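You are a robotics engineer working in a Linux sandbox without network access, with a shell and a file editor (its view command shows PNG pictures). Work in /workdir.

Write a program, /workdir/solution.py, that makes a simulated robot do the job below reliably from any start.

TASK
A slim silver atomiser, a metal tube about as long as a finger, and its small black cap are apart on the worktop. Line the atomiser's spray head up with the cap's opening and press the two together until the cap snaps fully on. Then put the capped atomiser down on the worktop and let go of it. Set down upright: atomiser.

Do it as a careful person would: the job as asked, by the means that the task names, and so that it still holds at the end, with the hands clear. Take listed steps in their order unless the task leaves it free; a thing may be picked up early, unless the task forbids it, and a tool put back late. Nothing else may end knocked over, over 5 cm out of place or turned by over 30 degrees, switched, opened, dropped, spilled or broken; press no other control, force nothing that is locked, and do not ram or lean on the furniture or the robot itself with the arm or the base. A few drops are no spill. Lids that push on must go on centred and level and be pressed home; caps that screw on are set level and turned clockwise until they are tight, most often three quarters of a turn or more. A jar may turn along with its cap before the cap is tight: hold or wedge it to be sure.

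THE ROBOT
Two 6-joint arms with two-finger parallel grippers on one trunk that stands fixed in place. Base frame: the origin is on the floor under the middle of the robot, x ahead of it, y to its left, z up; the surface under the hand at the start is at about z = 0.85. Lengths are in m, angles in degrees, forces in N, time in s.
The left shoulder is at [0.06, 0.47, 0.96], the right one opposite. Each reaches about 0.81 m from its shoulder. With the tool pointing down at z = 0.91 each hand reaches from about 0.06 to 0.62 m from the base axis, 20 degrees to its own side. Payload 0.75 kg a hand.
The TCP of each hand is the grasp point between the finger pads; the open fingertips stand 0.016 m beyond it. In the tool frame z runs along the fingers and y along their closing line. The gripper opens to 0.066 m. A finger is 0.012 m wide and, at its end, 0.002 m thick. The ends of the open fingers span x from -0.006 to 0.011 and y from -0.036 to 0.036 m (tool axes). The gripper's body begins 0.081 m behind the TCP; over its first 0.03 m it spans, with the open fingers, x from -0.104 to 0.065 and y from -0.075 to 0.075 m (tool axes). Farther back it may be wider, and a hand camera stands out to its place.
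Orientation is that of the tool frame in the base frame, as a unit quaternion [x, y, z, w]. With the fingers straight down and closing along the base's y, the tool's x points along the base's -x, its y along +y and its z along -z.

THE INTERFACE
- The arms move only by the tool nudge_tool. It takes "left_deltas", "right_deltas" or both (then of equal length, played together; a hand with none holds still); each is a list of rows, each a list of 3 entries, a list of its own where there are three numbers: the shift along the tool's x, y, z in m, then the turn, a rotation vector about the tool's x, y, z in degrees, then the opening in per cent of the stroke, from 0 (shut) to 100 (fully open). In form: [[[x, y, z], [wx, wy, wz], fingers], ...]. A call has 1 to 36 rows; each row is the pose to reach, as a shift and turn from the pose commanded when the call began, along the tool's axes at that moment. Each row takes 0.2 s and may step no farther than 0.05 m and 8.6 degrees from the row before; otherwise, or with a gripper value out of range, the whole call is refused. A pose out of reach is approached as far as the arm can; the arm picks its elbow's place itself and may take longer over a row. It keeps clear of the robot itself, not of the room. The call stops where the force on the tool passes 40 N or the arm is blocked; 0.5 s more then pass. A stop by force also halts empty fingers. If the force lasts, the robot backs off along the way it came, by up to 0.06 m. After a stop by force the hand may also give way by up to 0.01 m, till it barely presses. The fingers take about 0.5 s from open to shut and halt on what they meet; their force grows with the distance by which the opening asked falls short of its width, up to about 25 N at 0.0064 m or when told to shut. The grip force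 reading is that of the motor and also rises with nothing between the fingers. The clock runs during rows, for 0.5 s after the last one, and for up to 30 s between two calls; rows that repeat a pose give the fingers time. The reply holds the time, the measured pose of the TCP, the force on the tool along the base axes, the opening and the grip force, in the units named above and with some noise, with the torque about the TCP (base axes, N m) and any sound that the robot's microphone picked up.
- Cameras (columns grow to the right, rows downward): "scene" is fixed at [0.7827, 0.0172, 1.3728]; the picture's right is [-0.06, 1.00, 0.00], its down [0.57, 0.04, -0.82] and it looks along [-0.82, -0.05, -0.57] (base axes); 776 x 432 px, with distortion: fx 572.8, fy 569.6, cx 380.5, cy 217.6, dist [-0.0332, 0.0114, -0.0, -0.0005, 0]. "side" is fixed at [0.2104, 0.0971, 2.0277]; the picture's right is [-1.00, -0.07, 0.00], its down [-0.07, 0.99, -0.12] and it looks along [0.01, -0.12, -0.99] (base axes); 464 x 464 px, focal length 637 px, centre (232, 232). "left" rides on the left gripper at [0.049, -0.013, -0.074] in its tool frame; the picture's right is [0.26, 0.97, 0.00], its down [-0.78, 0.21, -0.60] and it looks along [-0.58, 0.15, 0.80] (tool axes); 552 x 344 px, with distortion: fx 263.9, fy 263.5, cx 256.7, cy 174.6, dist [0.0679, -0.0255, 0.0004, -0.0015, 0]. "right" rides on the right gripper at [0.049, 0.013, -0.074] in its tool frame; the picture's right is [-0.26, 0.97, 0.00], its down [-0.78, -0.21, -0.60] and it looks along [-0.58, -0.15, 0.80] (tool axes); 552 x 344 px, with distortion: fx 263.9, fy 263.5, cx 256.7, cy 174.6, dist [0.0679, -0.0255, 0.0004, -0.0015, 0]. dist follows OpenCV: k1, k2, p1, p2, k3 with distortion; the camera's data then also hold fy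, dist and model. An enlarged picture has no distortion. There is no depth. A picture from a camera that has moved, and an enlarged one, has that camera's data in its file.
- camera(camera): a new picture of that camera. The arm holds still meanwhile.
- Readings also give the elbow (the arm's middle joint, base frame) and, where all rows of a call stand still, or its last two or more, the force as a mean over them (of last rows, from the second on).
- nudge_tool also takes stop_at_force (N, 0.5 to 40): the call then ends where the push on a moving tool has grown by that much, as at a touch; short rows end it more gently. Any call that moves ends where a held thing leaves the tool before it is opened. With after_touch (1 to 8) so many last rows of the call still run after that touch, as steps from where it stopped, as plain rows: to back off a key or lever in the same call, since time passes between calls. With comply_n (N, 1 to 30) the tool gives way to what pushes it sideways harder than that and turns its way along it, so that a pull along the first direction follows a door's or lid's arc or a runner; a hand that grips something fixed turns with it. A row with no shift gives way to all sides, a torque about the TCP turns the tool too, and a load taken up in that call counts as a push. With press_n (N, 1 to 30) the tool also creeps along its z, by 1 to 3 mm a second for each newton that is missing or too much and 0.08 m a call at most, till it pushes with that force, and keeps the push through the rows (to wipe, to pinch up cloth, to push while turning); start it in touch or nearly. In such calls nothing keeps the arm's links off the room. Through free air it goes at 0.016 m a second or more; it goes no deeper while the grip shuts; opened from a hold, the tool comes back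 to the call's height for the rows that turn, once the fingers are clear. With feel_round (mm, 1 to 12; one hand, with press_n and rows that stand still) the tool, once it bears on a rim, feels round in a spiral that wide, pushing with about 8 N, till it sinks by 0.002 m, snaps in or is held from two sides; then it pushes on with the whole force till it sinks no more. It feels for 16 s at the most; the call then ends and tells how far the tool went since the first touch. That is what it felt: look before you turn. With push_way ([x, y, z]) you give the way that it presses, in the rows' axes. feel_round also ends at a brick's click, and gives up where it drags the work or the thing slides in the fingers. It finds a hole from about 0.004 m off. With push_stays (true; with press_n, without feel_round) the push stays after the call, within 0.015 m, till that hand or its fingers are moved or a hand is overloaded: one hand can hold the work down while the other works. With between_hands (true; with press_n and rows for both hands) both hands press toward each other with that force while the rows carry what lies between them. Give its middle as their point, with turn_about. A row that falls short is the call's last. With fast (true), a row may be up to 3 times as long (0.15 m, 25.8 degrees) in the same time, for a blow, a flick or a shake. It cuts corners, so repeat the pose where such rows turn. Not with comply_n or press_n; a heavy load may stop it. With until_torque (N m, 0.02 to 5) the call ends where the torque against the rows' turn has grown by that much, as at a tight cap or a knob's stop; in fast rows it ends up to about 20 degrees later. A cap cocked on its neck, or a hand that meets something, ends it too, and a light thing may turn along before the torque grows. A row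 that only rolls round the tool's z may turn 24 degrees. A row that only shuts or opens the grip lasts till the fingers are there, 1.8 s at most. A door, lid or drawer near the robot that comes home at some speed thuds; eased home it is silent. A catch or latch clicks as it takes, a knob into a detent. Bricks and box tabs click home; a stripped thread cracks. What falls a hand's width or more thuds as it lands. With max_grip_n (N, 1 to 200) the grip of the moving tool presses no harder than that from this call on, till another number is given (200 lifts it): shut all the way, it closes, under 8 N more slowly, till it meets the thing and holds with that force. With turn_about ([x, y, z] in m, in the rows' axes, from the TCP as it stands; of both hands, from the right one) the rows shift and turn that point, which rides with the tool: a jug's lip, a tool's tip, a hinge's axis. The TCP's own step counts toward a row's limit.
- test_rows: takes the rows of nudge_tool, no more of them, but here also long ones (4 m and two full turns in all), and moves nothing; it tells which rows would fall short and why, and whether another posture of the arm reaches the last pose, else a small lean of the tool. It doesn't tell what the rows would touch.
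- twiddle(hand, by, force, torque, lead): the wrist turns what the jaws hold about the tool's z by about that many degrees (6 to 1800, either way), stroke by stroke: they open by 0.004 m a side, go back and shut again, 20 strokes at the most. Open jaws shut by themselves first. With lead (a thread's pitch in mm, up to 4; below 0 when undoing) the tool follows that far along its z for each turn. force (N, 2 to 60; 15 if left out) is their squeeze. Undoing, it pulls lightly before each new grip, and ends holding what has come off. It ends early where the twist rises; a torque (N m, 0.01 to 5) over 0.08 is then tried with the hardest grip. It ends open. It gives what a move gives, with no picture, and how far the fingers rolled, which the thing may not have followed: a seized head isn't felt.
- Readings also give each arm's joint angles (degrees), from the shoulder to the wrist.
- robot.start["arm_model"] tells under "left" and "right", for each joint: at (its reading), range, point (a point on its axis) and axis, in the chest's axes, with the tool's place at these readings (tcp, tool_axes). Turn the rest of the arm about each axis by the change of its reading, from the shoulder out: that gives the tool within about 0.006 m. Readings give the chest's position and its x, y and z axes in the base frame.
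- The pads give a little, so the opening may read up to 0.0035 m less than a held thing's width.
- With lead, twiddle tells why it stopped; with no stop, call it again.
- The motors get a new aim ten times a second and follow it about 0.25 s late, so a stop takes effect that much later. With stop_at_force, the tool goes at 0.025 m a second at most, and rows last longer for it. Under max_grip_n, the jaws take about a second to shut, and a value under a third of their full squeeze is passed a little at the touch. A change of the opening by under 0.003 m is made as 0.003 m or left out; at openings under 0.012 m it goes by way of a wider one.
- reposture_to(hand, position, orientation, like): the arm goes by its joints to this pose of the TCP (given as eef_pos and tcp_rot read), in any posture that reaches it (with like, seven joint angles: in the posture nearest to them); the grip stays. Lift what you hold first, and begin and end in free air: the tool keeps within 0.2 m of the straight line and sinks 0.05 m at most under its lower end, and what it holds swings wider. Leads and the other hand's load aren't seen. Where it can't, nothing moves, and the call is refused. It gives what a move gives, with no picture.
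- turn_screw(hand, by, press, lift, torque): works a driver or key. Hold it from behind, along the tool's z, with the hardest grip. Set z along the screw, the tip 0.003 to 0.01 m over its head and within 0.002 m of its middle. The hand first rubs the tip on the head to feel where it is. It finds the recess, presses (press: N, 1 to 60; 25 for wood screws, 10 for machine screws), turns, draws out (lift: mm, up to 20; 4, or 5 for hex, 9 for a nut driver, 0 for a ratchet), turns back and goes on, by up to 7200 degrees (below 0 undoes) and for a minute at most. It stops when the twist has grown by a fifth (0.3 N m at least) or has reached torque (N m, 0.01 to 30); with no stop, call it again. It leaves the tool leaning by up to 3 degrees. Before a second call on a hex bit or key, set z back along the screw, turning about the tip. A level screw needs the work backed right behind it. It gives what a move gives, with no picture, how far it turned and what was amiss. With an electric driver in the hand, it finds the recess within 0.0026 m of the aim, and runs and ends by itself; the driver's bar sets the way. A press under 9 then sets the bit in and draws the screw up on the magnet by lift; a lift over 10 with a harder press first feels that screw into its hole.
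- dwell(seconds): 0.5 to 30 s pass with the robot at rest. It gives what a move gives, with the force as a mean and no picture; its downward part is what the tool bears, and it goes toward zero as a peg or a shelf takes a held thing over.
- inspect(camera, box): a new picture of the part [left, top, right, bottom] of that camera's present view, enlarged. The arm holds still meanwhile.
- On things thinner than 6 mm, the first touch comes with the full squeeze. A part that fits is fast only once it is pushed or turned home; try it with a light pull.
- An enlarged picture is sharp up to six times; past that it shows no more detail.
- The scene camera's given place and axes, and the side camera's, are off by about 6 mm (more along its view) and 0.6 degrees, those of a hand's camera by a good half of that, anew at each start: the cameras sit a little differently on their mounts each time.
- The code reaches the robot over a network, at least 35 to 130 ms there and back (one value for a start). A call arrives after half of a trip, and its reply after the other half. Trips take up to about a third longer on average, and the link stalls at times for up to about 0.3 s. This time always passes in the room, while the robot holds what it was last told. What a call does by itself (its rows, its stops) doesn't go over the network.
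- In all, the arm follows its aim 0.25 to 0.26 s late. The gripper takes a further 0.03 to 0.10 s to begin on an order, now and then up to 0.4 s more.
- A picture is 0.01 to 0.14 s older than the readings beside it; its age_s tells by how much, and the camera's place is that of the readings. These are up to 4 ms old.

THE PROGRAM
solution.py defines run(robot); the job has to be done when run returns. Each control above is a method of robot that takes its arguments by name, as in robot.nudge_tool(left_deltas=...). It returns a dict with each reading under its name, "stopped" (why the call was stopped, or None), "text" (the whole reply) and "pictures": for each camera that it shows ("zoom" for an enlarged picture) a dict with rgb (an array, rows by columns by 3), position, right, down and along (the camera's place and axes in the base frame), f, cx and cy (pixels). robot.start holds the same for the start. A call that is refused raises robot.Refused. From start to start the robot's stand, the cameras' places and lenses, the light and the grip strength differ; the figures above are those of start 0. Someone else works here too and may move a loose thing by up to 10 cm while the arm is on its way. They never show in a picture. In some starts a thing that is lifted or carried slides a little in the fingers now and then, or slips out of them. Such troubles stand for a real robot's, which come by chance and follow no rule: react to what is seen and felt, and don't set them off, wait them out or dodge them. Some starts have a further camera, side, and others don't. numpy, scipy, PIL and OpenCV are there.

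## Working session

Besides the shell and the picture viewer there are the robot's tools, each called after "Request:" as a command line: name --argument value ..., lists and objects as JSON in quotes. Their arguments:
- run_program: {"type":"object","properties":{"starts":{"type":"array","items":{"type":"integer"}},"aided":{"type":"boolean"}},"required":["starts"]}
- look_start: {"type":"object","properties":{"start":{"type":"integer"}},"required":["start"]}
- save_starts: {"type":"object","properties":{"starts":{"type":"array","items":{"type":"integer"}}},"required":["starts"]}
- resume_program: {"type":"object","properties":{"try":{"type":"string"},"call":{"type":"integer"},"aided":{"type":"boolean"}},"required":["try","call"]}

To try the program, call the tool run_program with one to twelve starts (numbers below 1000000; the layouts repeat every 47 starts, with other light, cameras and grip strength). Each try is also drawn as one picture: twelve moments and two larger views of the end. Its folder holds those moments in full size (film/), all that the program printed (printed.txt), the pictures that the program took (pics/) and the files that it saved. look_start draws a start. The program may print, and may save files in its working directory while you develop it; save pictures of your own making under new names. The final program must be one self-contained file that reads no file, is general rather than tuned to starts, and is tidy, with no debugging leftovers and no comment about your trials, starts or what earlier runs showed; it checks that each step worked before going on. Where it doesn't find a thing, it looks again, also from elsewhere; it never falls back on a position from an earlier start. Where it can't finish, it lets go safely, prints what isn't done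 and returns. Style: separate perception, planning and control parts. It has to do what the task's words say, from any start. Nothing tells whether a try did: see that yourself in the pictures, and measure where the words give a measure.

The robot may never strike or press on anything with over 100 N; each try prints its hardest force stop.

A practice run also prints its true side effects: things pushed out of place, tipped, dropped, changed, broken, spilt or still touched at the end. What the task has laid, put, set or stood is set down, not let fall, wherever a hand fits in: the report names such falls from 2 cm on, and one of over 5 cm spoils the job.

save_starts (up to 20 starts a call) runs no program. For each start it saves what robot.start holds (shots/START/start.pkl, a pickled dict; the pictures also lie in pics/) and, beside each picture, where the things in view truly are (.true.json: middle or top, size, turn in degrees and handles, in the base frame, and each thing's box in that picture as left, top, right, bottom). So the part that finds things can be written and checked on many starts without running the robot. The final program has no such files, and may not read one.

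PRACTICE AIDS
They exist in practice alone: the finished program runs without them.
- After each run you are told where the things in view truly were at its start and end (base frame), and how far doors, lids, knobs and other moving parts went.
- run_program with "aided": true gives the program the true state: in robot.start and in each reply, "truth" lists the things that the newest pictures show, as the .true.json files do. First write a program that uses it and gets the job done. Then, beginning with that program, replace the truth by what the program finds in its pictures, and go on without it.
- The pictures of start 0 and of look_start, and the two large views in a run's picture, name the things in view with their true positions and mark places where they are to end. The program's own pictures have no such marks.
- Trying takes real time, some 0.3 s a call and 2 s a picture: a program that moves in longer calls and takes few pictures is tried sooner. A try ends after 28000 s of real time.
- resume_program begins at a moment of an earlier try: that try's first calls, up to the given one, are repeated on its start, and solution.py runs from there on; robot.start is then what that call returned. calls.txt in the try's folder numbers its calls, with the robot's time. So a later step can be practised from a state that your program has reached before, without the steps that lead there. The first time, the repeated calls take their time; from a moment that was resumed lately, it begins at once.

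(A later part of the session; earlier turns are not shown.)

Request:
run_program --starts '[18,17,16,15,14,13,12,11]' --aided true

```text
start 18: the program ran to its end; ended at 259 s after 189 calls; force stops 0; side effects: none; picture: runs/033_start18/film.png
truly, at the start (base frame, m): atomiser middle [0.367, -0.05, 0.858], turned -90.0 degrees; worktop top [0.63, -0.17, 0.85], turned -90.0 degrees; atomiser cap middle [0.4, 0.08, 0.862], turned -90.0 degrees; cereal bowl middle [0.61, 0.22, 0.884], turned -90.0 degrees; kitchen scale tare button middle [0.554, -0.255, 0.869], slid to -0.0 (shut 0.0, open 0.002); sponge middle [0.58, 0.38, 0.866]; slice of bread middle [0.629, 0.02, 0.863]; kitchen scale middle [0.64, -0.2, 0.859], turned -90.0 degrees; side plate middle [0.63, 0.02, 0.86], turned -90.0 degrees; top left drawer middle [0.492, 0.278, 0.689], slid to 0.0 (shut 0.0, open 0.4); tumbler middle [0.565, -0.39, 0.896], turned -90.0 degrees; top right drawer middle [0.492, -0.168, 0.689], slid to 0.0 (shut 0.0, open 0.4); dish brush middle [0.735, 0.24, 0.87], turned -87.0 degrees; sink plug middle [0.71, 0.43, 0.863], turned -90.0 degrees
truly, at the end (base frame, m): atomiser middle [0.363, -0.038, 0.893], turned -62.0 degrees; worktop top [0.63, -0.17, 0.85], turned -90.0 degrees; atomiser cap middle [0.363, -0.038, 0.929], turned -100.0 degrees; kitchen scale tare button middle [0.554, -0.255, 0.869], slid to -0.0 (shut 0.0, open 0.002); tumbler middle [0.565, -0.39, 0.896], turned -90.0 degrees; sponge middle [0.58, 0.38, 0.866]; cereal bowl middle [0.61, 0.22, 0.884], turned -90.0 degrees; kitchen scale middle [0.64, -0.2, 0.859], turned -90.0 degrees; top left drawer middle [0.492, 0.278, 0.689], slid to 0.0 (shut 0.0, open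 0.4); top right drawer middle [0.492, -0.168, 0.689], slid to 0.0 (shut 0.0, open 0.4); mug middle [0.575, -0.56, 0.897], turned -110.0 degrees
truly, parts that move: kitchen scale tare button slides from 0 (shut) to 2 (open) mm: -0 at the start, -0 to -0 on the way, -0 at the end; top left drawer slides from 0 (shut) to 400 (open) mm: 0 at the start, 0 to 0 on the way, 0 at the end; top right drawer slides from 0 (shut) to 400 (open) mm: 0 at the start, 0 to 0 on the way, 0 at the end; middle right drawer slides from 0 (shut) to 400 (open) mm: 0 at the start, 0 to 0 on the way, 0 at the end
FAULTS ['tube-lift', 'tube-swing']
INJECT tube-lift 2 4 [23]
Starting over: the atomiser is not in the right hand. [24]
INJECT tube-swing 25 29 [48]
Starting over: the atomiser is not in the right hand. [49]
Starting over: the atomiser had to be laid anew. [90]
The atomiser is capped and stands on the worktop. [189]
calls 189 pics 47 cpu 31 t 259.0

start 17: the program ran to its end; ended at 599 s after 432 calls; force stops 0; side effects: none; picture: runs/033_start17/film.png
truly, at the start (base frame, m): atomiser middle [0.417, 0.0, 0.858], turned -90.0 degrees; worktop top [0.68, -0.12, 0.85], turned -90.0 degrees; atomiser cap middle [0.45, 0.13, 0.862], turned -90.0 degrees; kitchen scale tare button middle [0.604, -0.205, 0.869], slid to -0.0 (shut 0.0, open 0.002); kitchen scale middle [0.69, -0.15, 0.859], turned -90.0 degrees; tumbler middle [0.615, -0.34, 0.896], turned -90.0 degrees; top right drawer middle [0.542, -0.118, 0.689], slid to 0.0 (shut 0.0, open 0.4); cereal bowl middle [0.66, 0.27, 0.884], turned -90.0 degrees; slice of bread middle [0.679, 0.069, 0.863]; side plate middle [0.68, 0.07, 0.86], turned -90.0 degrees
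truly, at the end (base frame, m): atomiser middle [0.426, -0.002, 0.893], turned 109.0 degrees; worktop top [0.68, -0.12, 0.85], turned -90.0 degrees; atomiser cap middle [0.426, -0.002, 0.929], turned -104.0 degrees; kitchen scale tare button middle [0.604, -0.205, 0.869], slid to -0.0 (shut 0.0, open 0.002); tumbler middle [0.615, -0.34, 0.896], turned -90.0 degrees; cereal bowl middle [0.66, 0.27, 0.884], turned -90.0 degrees; sponge middle [0.63, 0.43, 0.866]; mug middle [0.625, -0.51, 0.897], turned -110.0 degrees
truly, parts that move: kitchen scale tare button slides from 0 (shut) to 2 (open) mm: -0 at the start, -0 to -0 on the way, -0 at the end; top right drawer slides from 0 (shut) to 400 (open) mm: 0 at the start, 0 to 0 on the way, 0 at the end; top left drawer slides from 0 (shut) to 400 (open) mm: 0 at the start, 0 to 0 on the way, 0 at the end; middle right drawer slides from 0 (shut) to 400 (open) mm: 0 at the start, 0 to 0 on the way, 0 at the end; toaster cancel button slides from 0 (shut) to 2 (open) mm: -0 at the start, -0 to -0 on the way, -0 at the end; toaster browning dial turns from 0 (shut) to 250 (open) degrees: 100 at the start, 100 to 100 on the way, 100 at the end
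FAULTS ['cap-on', 'tube-stand']
Starting over: the atomiser is no longer in front of the right hand. [11]
Starting over: the right hand does not settle round the atomiser. [63]
Starting over: the right hand does not settle round the atomiser. [111]
Starting over: the atomiser had to be laid anew. [301]
INJECT tube-stand 1 2 [324]
Starting over: the atomiser is not in the right hand. [325]
INJECT cap-on 2 3 [400]
The atomiser is capped and stands on the worktop. [432]
calls 432 pics 124 cpu 98 t 598.9

start 16: the program ran to its end; ended at 357 s after 241 calls; force stops 0; side effects: none; picture: runs/033_start16/film.png
truly, at the start (base frame, m): atomiser middle [0.417, -0.05, 0.858], turned -90.0 degrees; worktop top [0.68, -0.17, 0.85], turned -90.0 degrees; atomiser cap middle [0.45, 0.08, 0.862], turned -90.0 degrees; kitchen scale tare button middle [0.604, -0.255, 0.869], slid to -0.0 (shut 0.0, open 0.002); cereal bowl middle [0.66, 0.22, 0.884], turned -90.0 degrees; top right drawer middle [0.542, -0.168, 0.689], slid to 0.0 (shut 0.0, open 0.4); slice of bread middle [0.679, 0.02, 0.863]; kitchen scale middle [0.69, -0.2, 0.859], turned -90.0 degrees; side plate middle [0.68, 0.02, 0.86], turned -90.0 degrees; sponge middle [0.63, 0.38, 0.866]; tumbler middle [0.615, -0.39, 0.896], turned -90.0 degrees; top left drawer middle [0.542, 0.278, 0.689], slid to 0.0 (shut 0.0, open 0.4)
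truly, at the end (base frame, m): atomiser middle [0.408, -0.03, 0.893], turned -169.0 degrees; worktop top [0.68, -0.17, 0.85], turned -90.0 degrees; atomiser cap middle [0.408, -0.03, 0.929], turned -149.0 degrees; kitchen scale tare button middle [0.604, -0.255, 0.869], slid to -0.0 (shut 0.0, open 0.002); tumbler middle [0.615, -0.39, 0.896], turned -90.0 degrees; sponge middle [0.63, 0.38, 0.866]; cereal bowl middle [0.66, 0.22, 0.884], turned -90.0 degrees
truly, parts that move: kitchen scale tare button slides from 0 (shut) to 2 (open) mm: -0 at the start, -0 to -0 on the way, -0 at the end; top right drawer slides from 0 (shut) to 400 (open) mm: 0 at the start, 0 to 0 on the way, 0 at the end; top left drawer slides from 0 (shut) to 400 (open) mm: 0 at the start, 0 to 0 on the way, 0 at the end; middle right drawer slides from 0 (shut) to 400 (open) mm: 0 at the start, 0 to 0 on the way, 0 at the end; middle left drawer slides from 0 (shut) to 400 (open) mm: 0 at the start, 0 to 0 on the way, 0 at the end
FAULTS ['capped-lift', 'cap-over']
Starting over: the atomiser is no longer in front of the right hand. [14]
INJECT cap-over 16 17 [73]
Starting over: the cap is not in the left hand. [74]
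Starting over: the cap had to be laid anew. [119]
INJECT capped-lift 1 3 [176]
Starting over: the right arm was stopped: the held thing left the tool. [177]
Starting over: the capped atomiser had shifted in the fingers. [199]
The atomiser is capped and stands on the worktop. [241]
calls 241 pics 67 cpu 47 t 356.9

start 15: the program ran to its end; ended at 207 s after 142 calls; force stops 0; side effects: none; picture: runs/033_start15/film.png
truly, at the start (base frame, m): atomiser middle [0.317, -0.1, 0.858], turned -90.0 degrees; worktop top [0.58, -0.22, 0.85], turned -90.0 degrees; atomiser cap middle [0.35, 0.03, 0.862], turned -90.0 degrees; kitchen scale tare button middle [0.504, -0.305, 0.869], slid to -0.0 (shut 0.0, open 0.002); cereal bowl middle [0.56, 0.17, 0.884], turned -90.0 degrees; kitchen scale middle [0.59, -0.25, 0.859], turned -90.0 degrees; slice of bread middle [0.579, -0.03, 0.863]; side plate middle [0.58, -0.03, 0.86], turned -90.0 degrees; sponge middle [0.53, 0.33, 0.866]; tumbler middle [0.515, -0.44, 0.896], turned -90.0 degrees; top left drawer middle [0.442, 0.228, 0.689], slid to 0.0 (shut 0.0, open 0.4); top right drawer middle [0.442, -0.218, 0.689], slid to 0.0 (shut 0.0, open 0.4)
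truly, at the end (base frame, m): atomiser middle [0.326, -0.104, 0.893], turned 168.0 degrees; atomiser cap middle [0.326, -0.104, 0.929], turned -103.0 degrees; kitchen scale tare button middle [0.504, -0.305, 0.869], slid to -0.0 (shut 0.0, open 0.002); sponge middle [0.53, 0.33, 0.866]; tumbler middle [0.515, -0.44, 0.896], turned -90.0 degrees; cereal bowl middle [0.56, 0.17, 0.884], turned -90.0 degrees; kitchen scale middle [0.59, -0.25, 0.859], turned -90.0 degrees; top right drawer middle [0.442, -0.218, 0.689], slid to 0.0 (shut 0.0, open 0.4); top left drawer middle [0.442, 0.228, 0.689], slid to 0.0 (shut 0.0, open 0.4); slice of bread middle [0.579, -0.03, 0.863]; side plate middle [0.58, -0.03, 0.86], turned -90.0 degrees; sink plug middle [0.66, 0.38, 0.863], turned -90.0 degrees
truly, parts that move: kitchen scale tare button slides from 0 (shut) to 2 (open) mm: -0 at the start, -0 to -0 on the way, -0 at the end; top left drawer slides from 0 (shut) to 400 (open) mm: 0 at the start, 0 to 0 on the way, 0 at the end; top right drawer slides from 0 (shut) to 400 (open) mm: 0 at the start, 0 to 0 on the way, 0 at the end; middle right drawer slides from 0 (shut) to 400 (open) mm: 0 at the start, 0 to 0 on the way, 0 at the end
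FAULTS ['cap-on', 'capped-lift']
INJECT cap-on 2 3 [69]
INJECT capped-lift 1 3 [77]
Starting over: the right arm was stopped: the held thing left the tool. [78]
Starting over: the capped atomiser had shifted in the fingers. [99]
The atomiser is capped and stands on the worktop. [142]
calls 142 pics 34 cpu 22 t 207.3

start 14: the program ran to its end; ended at 227 s after 150 calls; force stops 0; side effects: none; picture: runs/033_start14/film.png
truly, at the start (base frame, m): atomiser middle [0.367, -0.1, 0.858], turned -90.0 degrees; worktop top [0.63, -0.22, 0.85], turned -90.0 degrees; atomiser cap middle [0.4, 0.03, 0.862], turned -90.0 degrees; cereal bowl middle [0.61, 0.17, 0.884], turned -90.0 degrees; slice of bread middle [0.629, -0.031, 0.863]; side plate middle [0.63, -0.03, 0.86], turned -90.0 degrees; kitchen scale tare button middle [0.554, -0.305, 0.869], slid to -0.0 (shut 0.0, open 0.002); sponge middle [0.58, 0.33, 0.866]; top left drawer middle [0.492, 0.228, 0.689], slid to 0.0 (shut 0.0, open 0.4); kitchen scale middle [0.64, -0.25, 0.859], turned -90.0 degrees; dish brush middle [0.735, 0.19, 0.87], turned -87.0 degrees; tumbler middle [0.565, -0.44, 0.896], turned -90.0 degrees
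truly, at the end (base frame, m): atomiser middle [0.369, -0.105, 0.893], turned 118.0 degrees; atomiser cap middle [0.369, -0.105, 0.929], turned -99.0 degrees; sponge middle [0.58, 0.33, 0.866]; tumbler middle [0.565, -0.44, 0.896], turned -90.0 degrees; cereal bowl middle [0.61, 0.17, 0.884], turned -90.0 degrees; kitchen scale middle [0.64, -0.25, 0.859], turned -90.0 degrees; top right drawer middle [0.492, -0.218, 0.689], slid to 0.0 (shut 0.0, open 0.4); top left drawer middle [0.492, 0.228, 0.689], slid to 0.0 (shut 0.0, open 0.4)
truly, parts that move: kitchen scale tare button slides from 0 (shut) to 2 (open) mm: -0 at the start, -0 to -0 on the way, -0 at the end; top left drawer slides from 0 (shut) to 400 (open) mm: 0 at the start, 0 to 0 on the way, 0 at the end; top right drawer slides from 0 (shut) to 400 (open) mm: 0 at the start, 0 to 0 on the way, 0 at the end; middle right drawer slides from 0 (shut) to 400 (open) mm: 0 at the start, 0 to 0 on the way, 0 at the end; toaster cancel button slides from 0 (shut) to 2 (open) mm: -0 at the start, -0 to -0 on the way, -0 at the end
FAULTS ['cap-on', 'tube-lift']
Starting over: the atomiser is no longer in front of the right hand. [20]
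INJECT tube-lift 3 4 [47]
Starting over: the atomiser is not in the right hand. [48]
INJECT cap-on 1 3 [122]
The atomiser is capped and stands on the worktop. [150]
calls 150 pics 61 cpu 40 t 226.8

start 13: the program ran to its end; ended at 274 s after 174 calls; force stops 0; side effects: none; picture: runs/033_start13/film.png
truly, at the start (base frame, m): atomiser middle [0.367, -0.05, 0.858], turned -90.0 degrees; worktop top [0.63, -0.17, 0.85], turned -90.0 degrees; atomiser cap middle [0.4, 0.08, 0.862], turned -90.0 degrees; kitchen scale tare button middle [0.554, -0.255, 0.869], slid to -0.0 (shut 0.0, open 0.002); kitchen scale middle [0.64, -0.2, 0.859], turned -90.0 degrees; cereal bowl middle [0.61, 0.22, 0.884], turned -90.0 degrees; tumbler middle [0.565, -0.39, 0.896], turned -90.0 degrees; top right drawer middle [0.492, -0.168, 0.689], slid to 0.0 (shut 0.0, open 0.4); slice of bread middle [0.629, 0.02, 0.863]; side plate middle [0.63, 0.02, 0.86], turned -90.0 degrees; sponge middle [0.58, 0.38, 0.866]; top left drawer middle [0.492, 0.278, 0.689], slid to 0.0 (shut 0.0, open 0.4)
truly, at the end (base frame, m): atomiser middle [0.375, -0.043, 0.893], turned 142.0 degrees; worktop top [0.63, -0.17, 0.85], turned -90.0 degrees; atomiser cap middle [0.375, -0.043, 0.929], turned -138.0 degrees; tumbler middle [0.565, -0.39, 0.896], turned -90.0 degrees; sponge middle [0.58, 0.38, 0.866]; cereal bowl middle [0.61, 0.22, 0.884], turned -90.0 degrees; kitchen scale middle [0.64, -0.2, 0.859], turned -90.0 degrees; top left drawer middle [0.492, 0.278, 0.689], slid to 0.0 (shut 0.0, open 0.4); top right drawer middle [0.492, -0.168, 0.689], slid to 0.0 (shut 0.0, open 0.4); mug middle [0.575, -0.56, 0.897], turned -110.0 degrees
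truly, parts that move: kitchen scale tare button slides from 0 (shut) to 2 (open) mm: -0 at the start, -0 to -0 on the way, -0 at the end; top right drawer slides from 0 (shut) to 400 (open) mm: 0 at the start, 0 to 0 on the way, 0 at the end; top left drawer slides from 0 (shut) to 400 (open) mm: 0 at the start, 0 to 0 on the way, 0 at the end; toaster cancel button slides from 0 (shut) to 2 (open) mm: -0 at the start, -0 to -0 on the way, -0 at the end; middle right drawer slides from 0 (shut) to 400 (open) mm: 0 at the start, 0 to 0 on the way, 0 at the end; dial turns from 0 (shut) to 355 (open) degrees: 0 at the start, 0 to 0 on the way, 0 at the end
FAULTS ['capped-lift', 'cap-on']
INJECT cap-on 2 3 [78]
INJECT capped-lift 1 3 [86]
Starting over: the right arm was stopped: the held thing left the tool. [87]
Starting over: the capped atomiser had shifted in the fingers. [109]
Starting over: the capped atomiser is no longer in front of the right hand. [115]
Starting over: the capped atomiser has moved. [127]
The atomiser is capped and stands on the worktop. [174]
calls 174 pics 58 cpu 42 t 273.5

start 12: the program ran to its end; ended at 243 s after 174 calls; force stops 0; side effects: none; picture: runs/033_start12/film.png
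truly, at the start (base frame, m): atomiser middle [0.417, 0.0, 0.858], turned -90.0 degrees; worktop top [0.68, -0.12, 0.85], turned -90.0 degrees; atomiser cap middle [0.45, 0.13, 0.862], turned -90.0 degrees; cereal bowl middle [0.66, 0.27, 0.884], turned -90.0 degrees; sponge middle [0.63, 0.43, 0.866]; kitchen scale tare button middle [0.604, -0.205, 0.869], slid to -0.0 (shut 0.0, open 0.002); top left drawer middle [0.542, 0.328, 0.689], slid to 0.0 (shut 0.0, open 0.4); slice of bread middle [0.679, 0.07, 0.863]; tumbler middle [0.615, -0.34, 0.896], turned -90.0 degrees; side plate middle [0.68, 0.07, 0.86], turned -90.0 degrees; top right drawer middle [0.542, -0.118, 0.689], slid to 0.0 (shut 0.0, open 0.4); kitchen scale middle [0.69, -0.15, 0.859], turned -90.0 degrees; dish brush middle [0.785, 0.29, 0.87], turned -87.0 degrees; sink plug middle [0.76, 0.48, 0.863], turned -90.0 degrees
truly, at the end (base frame, m): atomiser middle [0.401, -0.003, 0.893], turned -129.0 degrees; worktop top [0.68, -0.12, 0.85], turned -90.0 degrees; atomiser cap middle [0.401, -0.003, 0.929], turned -70.0 degrees; kitchen scale tare button middle [0.604, -0.205, 0.869], slid to -0.0 (shut 0.0, open 0.002); tumbler middle [0.615, -0.34, 0.896], turned -90.0 degrees; cereal bowl middle [0.66, 0.27, 0.884], turned -90.0 degrees; sponge middle [0.63, 0.43, 0.866]
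truly, parts that move: kitchen scale tare button slides from 0 (shut) to 2 (open) mm: -0 at the start, -0 to -0 on the way, -0 at the end; top left drawer slides from 0 (shut) to 400 (open) mm: 0 at the start, 0 to 0 on the way, 0 at the end; top right drawer slides from 0 (shut) to 400 (open) mm: 0 at the start, 0 to 0 on the way, 0 at the end; middle right drawer slides from 0 (shut) to 400 (open) mm: 0 at the start, 0 to 0 on the way, 0 at the end
FAULTS ['capped-lift', 'tube-lift']
INJECT tube-lift 2 4 [26]
Starting over: the atomiser is not in the right hand. [27]
INJECT capped-lift 1 3 [111]
Starting over: the right arm was stopped: the held thing left the tool. [112]
Starting over: the capped atomiser had shifted in the fingers. [132]
The atomiser is capped and stands on the worktop. [174]
calls 174 pics 44 cpu 28 t 243.3

start 11: the program ran to its end; ended at 212 s after 144 calls; force stops 0; side effects: none; picture: runs/033_start11/film.png
truly, at the start (base frame, m): atomiser middle [0.417, -0.05, 0.858], turned -90.0 degrees; worktop top [0.68, -0.17, 0.85], turned -90.0 degrees; atomiser cap middle [0.45, 0.08, 0.862], turned -90.0 degrees; cereal bowl middle [0.66, 0.22, 0.884], turned -90.0 degrees; kitchen scale tare button middle [0.604, -0.255, 0.869], slid to -0.0 (shut 0.0, open 0.002); sponge middle [0.63, 0.38, 0.866]; slice of bread middle [0.679, 0.02, 0.863]; top right drawer middle [0.542, -0.168, 0.689], slid to 0.0 (shut 0.0, open 0.4); side plate middle [0.68, 0.02, 0.86], turned -90.0 degrees; kitchen scale middle [0.69, -0.2, 0.859], turned -90.0 degrees; top left drawer middle [0.542, 0.278, 0.689], slid to 0.0 (shut 0.0, open 0.4); tumbler middle [0.615, -0.39, 0.896], turned -90.0 degrees
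truly, at the end (base frame, m): atomiser middle [0.419, -0.065, 0.893], turned -178.0 degrees; worktop top [0.68, -0.17, 0.85], turned -90.0 degrees; atomiser cap middle [0.419, -0.065, 0.929], turned -112.0 degrees; kitchen scale tare button middle [0.604, -0.255, 0.869], slid to -0.0 (shut 0.0, open 0.002); tumbler middle [0.615, -0.39, 0.896], turned -90.0 degrees; sponge middle [0.63, 0.38, 0.866]; cereal bowl middle [0.66, 0.22, 0.884], turned -90.0 degrees
truly, parts that move: kitchen scale tare button slides from 0 (shut) to 2 (open) mm: -0 at the start, -0 to -0 on the way, -0 at the end; top right drawer slides from 0 (shut) to 400 (open) mm: 0 at the start, 0 to 0 on the way, 0 at the end; top left drawer slides from 0 (shut) to 400 (open) mm: 0 at the start, 0 to 0 on the way, 0 at the end; middle right drawer slides from 0 (shut) to 400 (open) mm: 0 at the start, 0 to 0 on the way, 0 at the end; toaster cancel button slides from 0 (shut) to 2 (open) mm: -0 at the start, -0 to -0 on the way, -0 at the end; toaster browning dial turns from 0 (shut) to 250 (open) degrees: 100 at the start, 100 to 100 on the way, 100 at the end
FAULTS ['cap-on', 'capped-lift']
INJECT cap-on 2 3 [71]
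INJECT capped-lift 2 3 [79]
Starting over: the right arm was stopped: the held thing left the tool. [80]
Starting over: the capped atomiser had shifted in the fingers. [101]
The atomiser is capped and stands on the worktop. [144]
calls 144 pics 37 cpu 23 t 211.6
```

```bash
cd /workdir && ls && wc -l src/*.py && cat mk.sh && cat tr.sh && ./tr.sh 033_start17 1 115
```

```text
cfg.py
cs.py
dev.py
e1.py
e10.py
e11.py
e12.py
e13.py
e14.py
e15.py
e16.py
e17.py
e18.py
e2.py
e3.py
e4.py
e5.py
e6.py
e7.py
e8.py
e9.py
ed.py
f1.py
f10.py
f11.py
f12.py
f13.py
f2.py
f3.py
f4.py
f5.py
f6.py
f7.py
f8.py
f9.py
fingers.pkl
g1.py
harness.py
j1.py
kin.py
last.sh
lg.py
lib0.py
lu.py
m.png
m0.png
m1.png
m2.png
mk.sh
mont.py
old
pics
plot.py
probe.py
runs
sc1.py
sc2.py
sc3.py
sc4.py
shots
sm.sh
solution.py
src
st.py
start0
t1.py
t2.py
t3.py
t4.py
t5.py
tab.py
tr.sh
v1.py
vw.py
  141 src/p0_head.py
  359 src/p1_fit.py
   86 src/p2_map.py
  140 src/p3_cam.py
  262 src/p4_plan.py
  287 src/p5_arm.py
  448 src/p6_job.py
 1723 total
#!/bin/bash
cd /workdir; if [ "$1" = final ]; then cat src/p*.py > solution.py; else cat src/p*.py harness.py $@ > solution.py; fi; python -c "import solution" && wc -l solution.py
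#!/bin/bash
# tr.sh start from to : compact trace
[[ $1 == *_* ]] && d=/workdir/runs/$1 || d=$(ls -d /workdir/runs/*_start$1 | tail -1)
awk -v a=$2 -v b=$3 '/^[0-9]/{n=$1} n>=a && n<=b' $d/trace.txt | sed -E "s#^([0-9]+ (t[0-9]+ )?)[a-z_]+/([a-z_]+/[a-z_]+)#\1\3#; s/'atomiser cap', /C/; s/'atomiser', /A/; s/array//g; s/  +/ /g; s/ inspect//; s/\.0,/,/g" | grep -v "${4:-^zzz}" | cut -c1-150
1 find/decide scene [(A[0.417, 0, 0.858], -90, 90), (C[0.45, 0.13, 0.862], -90, 0)]
 fit atomis 0.44 [420.8 -3. 856.5] [-1. -0. 0.01] moved [-2.5 0.9 -1.2] 1.7
 fit atomis 0.1 [422.3 -2.7 857.1] [ 1. 0.09 -0.01] moved [-0.9 1.3 -0.7] 6.6
2 search/find scene camera [(A[0.417, 0, 0.858], -90, 90), (C[0.45, 0.13, 0.862], -90, 0)]
3 find/decide scene [(A[0.417, 0, 0.858], -90, 90), (C[0.45, 0.13, 0.862], -90, 0)]
 fit cap 0.6 [452.7 129.5 856.7] [-0.01 -0. 1. ] moved [-2.7 1.8 -5.8] 0.5
 fit cap 0.23 [455. 128.1 856.3] [-0.87 0.49 0.02] moved [ 1.5 -0.5 -1.4] 8.0
 fit cap 0.22 [455.4 128.4 857. ] [-0.92 0.39 0.02] moved [ 1.8 -0.2 -0.8] 46.4
 fit cap 0.24 [454.8 128.2 855.7] [ 0.87 -0.49 -0.02] moved [ 1.3 -0.4 -2. ] 37.2
 fit cap 0.16 [446.6 127.3 857.4] [-0.49 -0.87 0.01] moved [-5.7 -1.6 -0.4] 4.7
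4 t9 park/swing_to l 14 [ 279.9 270.7 1051. ] w 0.0661 Fz 6.1 
5 t17 pick_up/swing_to r 36 [412.8 -22.7 961.4] w 0.0661 Fz -2.8 
6 t19 pick_up/swing_to r 9 [424.2 -3.8 948.8] w 0.0661 Fz -2.1 
7 find_again/find right camera [(A[0.417, 0, 0.858], -90, 90), (C[0.45, 0.13, 0.862], -90, 0)]
8 find/decide right [(A[0.417, 0, 0.858], -90, 90), (C[0.45, 0.13, 0.862], -90, 0)]
 fit atomis 0.43 [416.6 -0.9 855.4] [-1. -0.02 0.04] moved [-1.3 1.2 -2.4] 2.4
 fit atomis 0.43 [416.6 -0.9 855.3] [-1. -0.02 0.04] moved [-4.1 2.1 -1.2] 2.2
 fit atomis 0.16 [417.3 -1.6 856. ] [ 0.99 0.1 -0.02] moved [-0.7 0.5 -1.7] 5.0
 fit atomis 0.17 [417.3 -1.6 856. ] [ 0.99 0.1 -0.03] moved [-3.5 1.4 -0.5] 5.8
9 t23 move/move r 5 [417.3 -0.4 896.5] w 0.0502 Fz 6.0 
10 look_at/check right [(A[0.372, -0.075, 0.858], 178, 90), (C[0.45, 0.13, 0.862], -90, 0)]
 fit atomis 0.07 [414.6 -12.2 855.6] [-0.99 -0.09 0.04] moved [ -2.1 -11.2 0.2] 4.0
PRINT Starting over: the atomiser is no longer in front of the right hand.
11 search/find scene camera [(A[0.372, -0.075, 0.858], 178, 90), (C[0.45, 0.13, 0.862], -90, 0)]
12 find/decide scene [(A[0.372, -0.075, 0.858], 178, 90), (C[0.45, 0.13, 0.862], -90, 0)]
 fit atomis 0.1 [415.3 30.9 892. ] [-0.04 0.02 1. ] moved [11.6 -2.5 -1. ] 2.7
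13 find/decide scene [(A[0.372, -0.075, 0.858], 178, 90), (C[0.45, 0.13, 0.862], -90, 0)]
 fit atomis 0.09 [291.9 446.4 858.2] [-0.08 1. -0.02] moved [-3.9 1.1 0.4] 1.6
 fit atomis 0.08 [292.3 444.4 857.8] [-0.02 -1. 0.02] moved [-3.5 -0.9 0. ] 4.6
14 find/decide scene [(A[0.372, -0.075, 0.858], 178, 90), (C[0.45, 0.13, 0.862], -90, 0)]
 fit atomis 0.09 [592. 443.1 857.9] [0.11 0.99 0.01] moved [-5.4 -0.7 0.2] 3.3
 fit atomis 0.1 [593.1 448.3 857.9] [-0.17 -0.98 0.01] moved [-4.3 4.5 0.1] 0.9
15 find/decide scene [(A[0.372, -0.075, 0.858], 178, 90), (C[0.45, 0.13, 0.862], -90, 0)]
 fit atomis 0.04 [593.1 415.9 894. ] [-0.01 0.06 1. ] moved [-10.1 -5.4 1. ] 3.2
16 search/find side camera [(A[0.372, -0.075, 0.858], 178, 90), (C[0.45, 0.13, 0.862], -90, 0)]
17 find/decide side [(A[0.372, -0.075, 0.858], 178, 90), (C[0.45, 0.13, 0.862], -90, 0)]
 fit atomis 0.0 [644.6 -52.7 858.2] [-1. -0.04 0.01] moved [ 4.8 -0.9 0.4] 1.5
 fit atomis 0.04 [634.3 -52.6 856.7] [ 1. -0.07 0.02] moved [-5.4 -0.7 -1. ] 5.2
18 find/decide side [(A[0.372, -0.075, 0.858], 178, 90), (C[0.45, 0.13, 0.862], -90, 0)]
 fit atomis 0.03 [619.1 -52.8 893.1] [-0.05 -0.02 1. ] moved [-3.3 -0.6 0.1] 3.1
19 find/decide side [(A[0.372, -0.075, 0.858], 178, 90), (C[0.45, 0.13, 0.862], -90, 0)]
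 fit atomis 0.19 [ 610.7 -137.5 857.3] [ 0.01 1. -0.03] moved [ 2.7 6.2 -0.4] 1.9
 fit atomis 0.09 [ 611.4 -138.9 858.2] [ 0.05 -1. 0.03] moved [3.4 4.8 0.5] 3.8
20 t40 park/swing_to r 32 [ 278.5 -270.9 1050.2] w 0.0502 Fz 3.0 
21 search/find scene camera [(A[0.372, -0.075, 0.858], 178, 90), (C[0.45, 0.13, 0.862], -90, 0)]
22 find/decide scene [(A[0.372, -0.075, 0.858], 178, 90), (C[0.45, 0.13, 0.862], -90, 0)]
 fit atomis 0.53 [377.9 -78.1 863.6] [ 0.01 1. -0.05] moved [0. 3.4 5.9] 2.9
 fit atomis 0.14 [378.6 -78.7 864.6] [-0.13 -0.99 0.02] moved [0.7 2.9 6.8] 6.5
23 t46 pick_up/swing_to r 16 [380.3 -76.7 955.5] w 0.0661 Fz -4.4 
24 find_again/find right camera [(A[0.372, -0.075, 0.858], 178, 90), (C[0.45, 0.13, 0.862], -90, 0)]
25 find/decide right [(A[0.372, -0.075, 0.858], 178, 90), (C[0.45, 0.13, 0.862], -90, 0)]
 fit atomis 0.35 [370.1 -77. 861.5] [0.01 1. 0. ] moved [-7.9 1.2 -2.1] 2.9
 fit atomis 0.36 [370.1 -76.9 861.2] [0.01 1. 0.01] moved [0.6 0.4 3.5] 2.6
 fit atomis 0.25 [370. -79.1 861.7] [-0.01 -1. -0.01] moved [-7.9 -1. -1.9] 3.2
 fit atomis 0.25 [370. -79.1 861.4] [-0.01 -1. -0.02] moved [ 0.6 -1.8 3.6] 3.1
26 t49 move/move r 5 [369.9 -72.7 901.7] w 0.0502 Fz 5.8 
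27 look_at/check right camera [(A[0.372, -0.075, 0.858], 178, 90), (C[0.45, 0.13, 0.862], -90, 0)]
 fit atomis 0.53 [370.1 -74.6 839. ] [0. 1. 0.02] moved [ 0. 2.3 -22.3] 0.6
28 t51 move/move r 2 [369.4 -71.6 899.7] w 0.0502 Fz -1.7 
29 t52 reach_round_lying/lower_to_touch r 3 [369.7 -71.5 895.8] w 0.0502 Fz 5.2 
30 t53 reach_round_lying/lower_to_touch r 3 [369.2 -71.7 892.8] w 0.0502 Fz 6.2 
31 t54 reach_round_lying/lower_to_touch r 3 [369.2 -71.8 888.2] w 0.0502 Fz 5.5 
32 t56 reach_round_lying/lower_to_touch r 3 [368.5 -72.3 881.9] w 0.0502 Fz 5.6 
33 t57 reach_round_lying/lower_to_touch r 3 [369.1 -71.5 878.1] w 0.0502 Fz 5.3 
34 t58 reach_round_lying/lower_to_touch r 3 [369.7 -70.7 874.2] w 0.0502 Fz 6.3 
35 t60 reach_round_lying/lower_to_touch r 3 [369.4 -70.9 869.9] w 0.0502 Fz 4.6 
36 t61 reach_round_lying/lower_to_touch r 3 [369.6 -71. 866.4] w 0.0502 Fz 9.4 
37 t62 reach_round_lying/lower_to_touch r 3 [369.9 -71. 866.4] w 0.0502 Fz 17.0 
38 t63 lower_to_touch/press r 2 [369.5 -71. 866.5] w 0.0498 Fz 4.8 
39 t64 move/move r 4 [367.5 -73.2 889.3] w 0.0502 Fz -8.7 
40 t66 move/move r 2 [369.2 -70.4 893.1] w 0.0502 Fz -2.1 
41 t67 reach_round_lying/lower_to_touch r 3 [370.1 -69.5 892.2] w 0.0502 Fz 5.9 
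42 t68 reach_round_lying/lower_to_touch r 3 [370.3 -69.2 887.6] w 0.0502 Fz 5.6 
43 t69 reach_round_lying/lower_to_touch r 3 [370.4 -69.3 882.8] w 0.0502 Fz 6.1 
44 t70 reach_round_lying/lower_to_touch r 3 [369.8 -69.9 878. ] w 0.0502 Fz 5.2 
45 t72 reach_round_lying/lower_to_touch r 3 [369.8 -69.6 874.4] w 0.0502 Fz 5.0 
46 t73 reach_round_lying/lower_to_touch r 3 [370. -69.4 869.4] w 0.0502 Fz 5.9 
47 t74 reach_round_lying/lower_to_touch r 3 [370.3 -69.6 866.6] w 0.0498 Fz 9.3 
48 t75 reach_round_lying/lower_to_touch r 3 [370.7 -69.5 866.6] w 0.0505 Fz 16.9 
49 t76 lower_to_touch/press r 2 [370.4 -69.5 866.7] w 0.0502 Fz 1.3 
50 t78 move/move r 4 [369.1 -71. 892.7] w 0.0502 Fz -9.0 
51 t79 move/move r 2 [369.9 -70.9 895.7] w 0.0502 Fz -2.6 
52 t80 reach_round_lying/lower_to_touch r 3 [370.9 -69.6 895. ] w 0.0502 Fz 5.1 
53 t81 reach_round_lying/lower_to_touch r 3 [371. -69.3 892.3] w 0.0502 Fz 5.9 
54 t83 reach_round_lying/lower_to_touch r 3 [371.4 -69.1 887.8] w 0.0502 Fz 6.0 
55 t84 reach_round_lying/lower_to_touch r 3 [371.3 -68.9 884.2] w 0.0502 Fz 5.9 
56 t85 reach_round_lying/lower_to_touch r 3 [371. -69.5 878.5] w 0.0502 Fz 4.2 
57 t86 reach_round_lying/lower_to_touch r 3 [371.4 -69.4 874.7] w 0.0502 Fz 4.4 
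58 t88 reach_round_lying/lower_to_touch r 3 [371.8 -68.5 870. ] w 0.0502 Fz 5.5 
59 t89 reach_round_lying/lower_to_touch r 3 [372. -68.1 866.3] w 0.0498 Fz 9.8 
60 t90 reach_round_lying/lower_to_touch r 3 [372.3 -68.1 866.3] w 0.0505 Fz 12.6 
61 t91 lower_to_touch/press r 2 [372.9 -67.6 868.3] w 0.0502 Fz -3.6 
62 t92 move/move r 4 [373.2 -67.3 895.8] w 0.0502 Fz -8.4 
PRINT Starting over: the right hand does not settle round the atomiser.
63 search/find scene camera [(A[0.372, -0.075, 0.858], 178, 90), (C[0.45, 0.13, 0.862], -90, 0)]
64 find/decide scene [(A[0.372, -0.075, 0.858], 178, 90), (C[0.45, 0.13, 0.862], -90, 0)]
 fit atomis 0.05 [594.6 413.7 893.2] [ 0. -0. 1.] moved [-8.7 -7.6 0.2] 0.2
65 find/decide scene [(A[0.372, -0.075, 0.858], 178, 90), (C[0.45, 0.13, 0.862], -90, 0)]
 fit atomis 0.08 [592.2 443.2 858. ] [ 0.1 1. -0. ] moved [-5.3 -0.6 0.3] 3.4
 fit atomis 0.1 [593.1 448.4 857.8] [-0.17 -0.98 0.01] moved [-4.4 4.6 0. ] 1.2
66 search/find side camera [(A[0.372, -0.075, 0.858], 178, 90), (C[0.45, 0.13, 0.862], -90, 0)]
67 find/decide side [(A[0.372, -0.075, 0.858], 178, 90), (C[0.45, 0.13, 0.862], -90, 0)]
 fit atomis 0.18 [ 610.4 -137.5 857.8] [ 0.01 1. -0.04] moved [2.3 6.1 0. ] 2.3
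 fit atomis 0.09 [ 611.2 -138.8 858.5] [ 0.05 -1. 0.02] moved [3. 4.8 0.7] 4.7
68 t101 park/swing_to r 16 [ 279.6 -272.2 1056.7] w 0.0502 Fz 5.9 
69 search/find scene camera [(A[0.372, -0.075, 0.858], 178, 90), (C[0.45, 0.13, 0.862], -90, 0)]
70 find/decide scene [(A[0.372, -0.075, 0.858], 178, 90), (C[0.45, 0.13, 0.862], -90, 0)]
 fit atomis 0.53 [377.9 -78.1 863.6] [ 0.01 1. -0.05] moved [-0. 3.4 5.8] 2.8
 fit atomis 0.14 [378.6 -78.7 864.6] [-0.12 -0.99 0.02] moved [0.7 2.9 6.8] 6.4
71 t106 pick_up/swing_to r 16 [378.4 -74.8 955.4] w 0.0661 Fz -5.1 
72 find_again/find right camera [(A[0.372, -0.075, 0.858], 178, 90), (C[0.45, 0.13, 0.862], -90, 0)]
73 find/decide right [(A[0.372, -0.075, 0.858], 178, 90), (C[0.45, 0.13, 0.862], -90, 0)]
 fit atomis 0.37 [369.9 -76.8 861.7] [0.01 1. 0.01] moved [-8. 1.4 -1.9] 3.5
 fit atomis 0.37 [369.9 -76.6 861.2] [0.01 1. 0.02] moved [ 0.7 -0.8 3.5] 2.3
 fit atomis 0.25 [369.8 -77.7 861.2] [-0.01 -1. 0.04] moved [-8.1 0.4 -2.4] 0.7
 fit atomis 0.26 [369.8 -78.8 861.8] [-0.01 -1. -0.01] moved [ 0.6 -3.1 4.1] 2.1
74 t110 move/move r 5 [370.3 -72.6 902.4] w 0.0502 Fz 4.7 
75 look_at/check right camera [(A[0.372, -0.075, 0.858], 178, 90), (C[0.45, 0.13, 0.862], -90, 0)]
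 fit atomis 0.53 [369.9 -74. 837.9] [0. 1. 0.] moved [ 0. 2.7 -23.8] 0.5
76 t112 move/move r 2 [369.9 -71.7 902.4] w 0.0502 Fz -1.5 
77 t113 reach_round_lying/lower_to_touch r 3 [369.7 -72. 897.6] w 0.0502 Fz 4.6 
78 t114 reach_round_lying/lower_to_touch r 3 [369.5 -72.6 893.7] w 0.0502 Fz 4.0 
79 t115 reach_round_lying/lower_to_touch r 3 [369.8 -72.2 890.7] w 0.0502 Fz 5.9 
80 t117 reach_round_lying/lower_to_touch r 3 [369.7 -72.1 885.9] w 0.0502 Fz 4.9 
81 t118 reach_round_lying/lower_to_touch r 3 [369.8 -72. 881.9] w 0.0502 Fz 5.8 
82 t119 reach_round_lying/lower_to_touch r 3 [369.2 -72.9 875.8] w 0.0502 Fz 3.3 
83 t120 reach_round_lying/lower_to_touch r 3 [369.5 -72.7 872.2] w 0.0502 Fz 6.2 
84 t122 reach_round_lying/lower_to_touch r 3 [369.9 -72.5 867.2] w 0.0502 Fz 5.8 
85 t123 reach_round_lying/lower_to_touch r 3 [370.1 -72.4 866.5] w 0.0502 Fz 12.6 
86 t124 lower_to_touch/press r 2 [369.9 -72.4 866.6] w 0.0502 Fz 5.7 
87 t125 move/move r 4 [368.5 -74.5 889.7] w 0.0502 Fz -8.0 
88 t126 move/move r 2 [369.6 -72.3 892.1] w 0.0502 Fz -1.1 
89 t128 reach_round_lying/lower_to_touch r 3 [370.6 -71.9 889.7] w 0.0502 Fz 4.4 
90 t129 reach_round_lying/lower_to_touch r 3 [370.3 -72.1 886.8] w 0.0502 Fz 4.7 
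91 t130 reach_round_lying/lower_to_touch r 3 [370.8 -71.5 881.6] w 0.0502 Fz 5.3 
92 t131 reach_round_lying/lower_to_touch r 3 [370.5 -71.7 877.8] w 0.0502 Fz 6.4 
93 t132 reach_round_lying/lower_to_touch r 3 [370.6 -71.8 873.2] w 0.0502 Fz 6.5 
94 t134 reach_round_lying/lower_to_touch r 3 [370.3 -71.9 869.6] w 0.0502 Fz 6.3 
95 t135 reach_round_lying/lower_to_touch r 3 [370.8 -71.6 866.3] w 0.0502 Fz 9.2 
96 t136 reach_round_lying/lower_to_touch r 3 [371. -71.6 866.3] w 0.0505 Fz 17.0 
97 t137 lower_to_touch/press r 2 [370.9 -71.7 866.5] w 0.0502 Fz -2.3 
98 t139 move/move r 4 [371. -71.5 892. ] w 0.0502 Fz -7.9 
99 t140 move/move r 2 [369.7 -70.9 897.3] w 0.0502 Fz -2.8 
100 t141 reach_round_lying/lower_to_touch r 3 [370.1 -70.5 895.6] w 0.0502 Fz 4.4 
101 t142 reach_round_lying/lower_to_touch r 3 [370.1 -70.3 893.3] w 0.0502 Fz 4.0 
102 t144 reach_round_lying/lower_to_touch r 3 [370.3 -70. 889.2] w 0.0502 Fz 6.3 
103 t145 reach_round_lying/lower_to_touch r 3 [370.3 -70.1 885.4] w 0.0502 Fz 4.8 
104 t146 reach_round_lying/lower_to_touch r 3 [369.9 -70.6 879.7] w 0.0502 Fz 4.9 
105 t147 reach_round_lying/lower_to_touch r 3 [370.2 -70.1 876. ] w 0.0502 Fz 5.8 
106 t149 reach_round_lying/lower_to_touch r 3 [370.5 -69.9 871. ] w 0.0502 Fz 4.9 
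107 t150 reach_round_lying/lower_to_touch r 3 [370.4 -69.6 866.5] w 0.0498 Fz 7.5 
108 t151 reach_round_lying/lower_to_touch r 3 [370.8 -69.6 866.4] w 0.0505 Fz 16.0 
109 t152 lower_to_touch/press r 2 [370.6 -69.7 866.6] w 0.0502 Fz -3.0 
110 t154 move/move r 4 [370.8 -70. 893.9] w 0.0502 Fz -9.2 
PRINT Starting over: the right hand does not settle round the atomiser.
111 search/find scene camera [(A[0.372, -0.075, 0.858], 178, 90), (C[0.45, 0.13, 0.862], -90, 0)]
112 find/decide scene [(A[0.372, -0.075, 0.858], 178, 90), (C[0.45, 0.13, 0.862], -90, 0)]
 fit atomis 0.1 [292. 443.6 858.5] [-0.07 1. -0.01] moved [-4.2 -1.3 0.7] 0.8
 fit atomis 0.1 [291.5 445.1 858. ] [-0.03 -1. 0.06] moved [-4.6 0.2 0.2] 6.1
113 find/decide scene [(A[0.372, -0.075, 0.858], 178, 90), (C[0.45, 0.13, 0.862], -90, 0)]
 fit atomis 0.05 [594.7 413.6 893.6] [0. 0. 1.] moved [-8.6 -7.7 0.6] 0.4
114 find/decide scene [(A[0.372, -0.075, 0.858], 178, 90), (C[0.45, 0.13, 0.862], -90, 0)]
 fit atomis 0.08 [592.2 443.3 858.1] [ 0.1 0.99 -0. ] moved [-5.3 -0.5 0.3] 3.2
 fit atomis 0.1 [593.2 447.9 858.3] [-0.17 -0.99 0.02] moved [-4.3 4.1 0.6] 1.4
115 search/find side camera [(A[0.372, -0.075, 0.858], 178, 90), (C[0.45, 0.13, 0.862], -90, 0)]
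```

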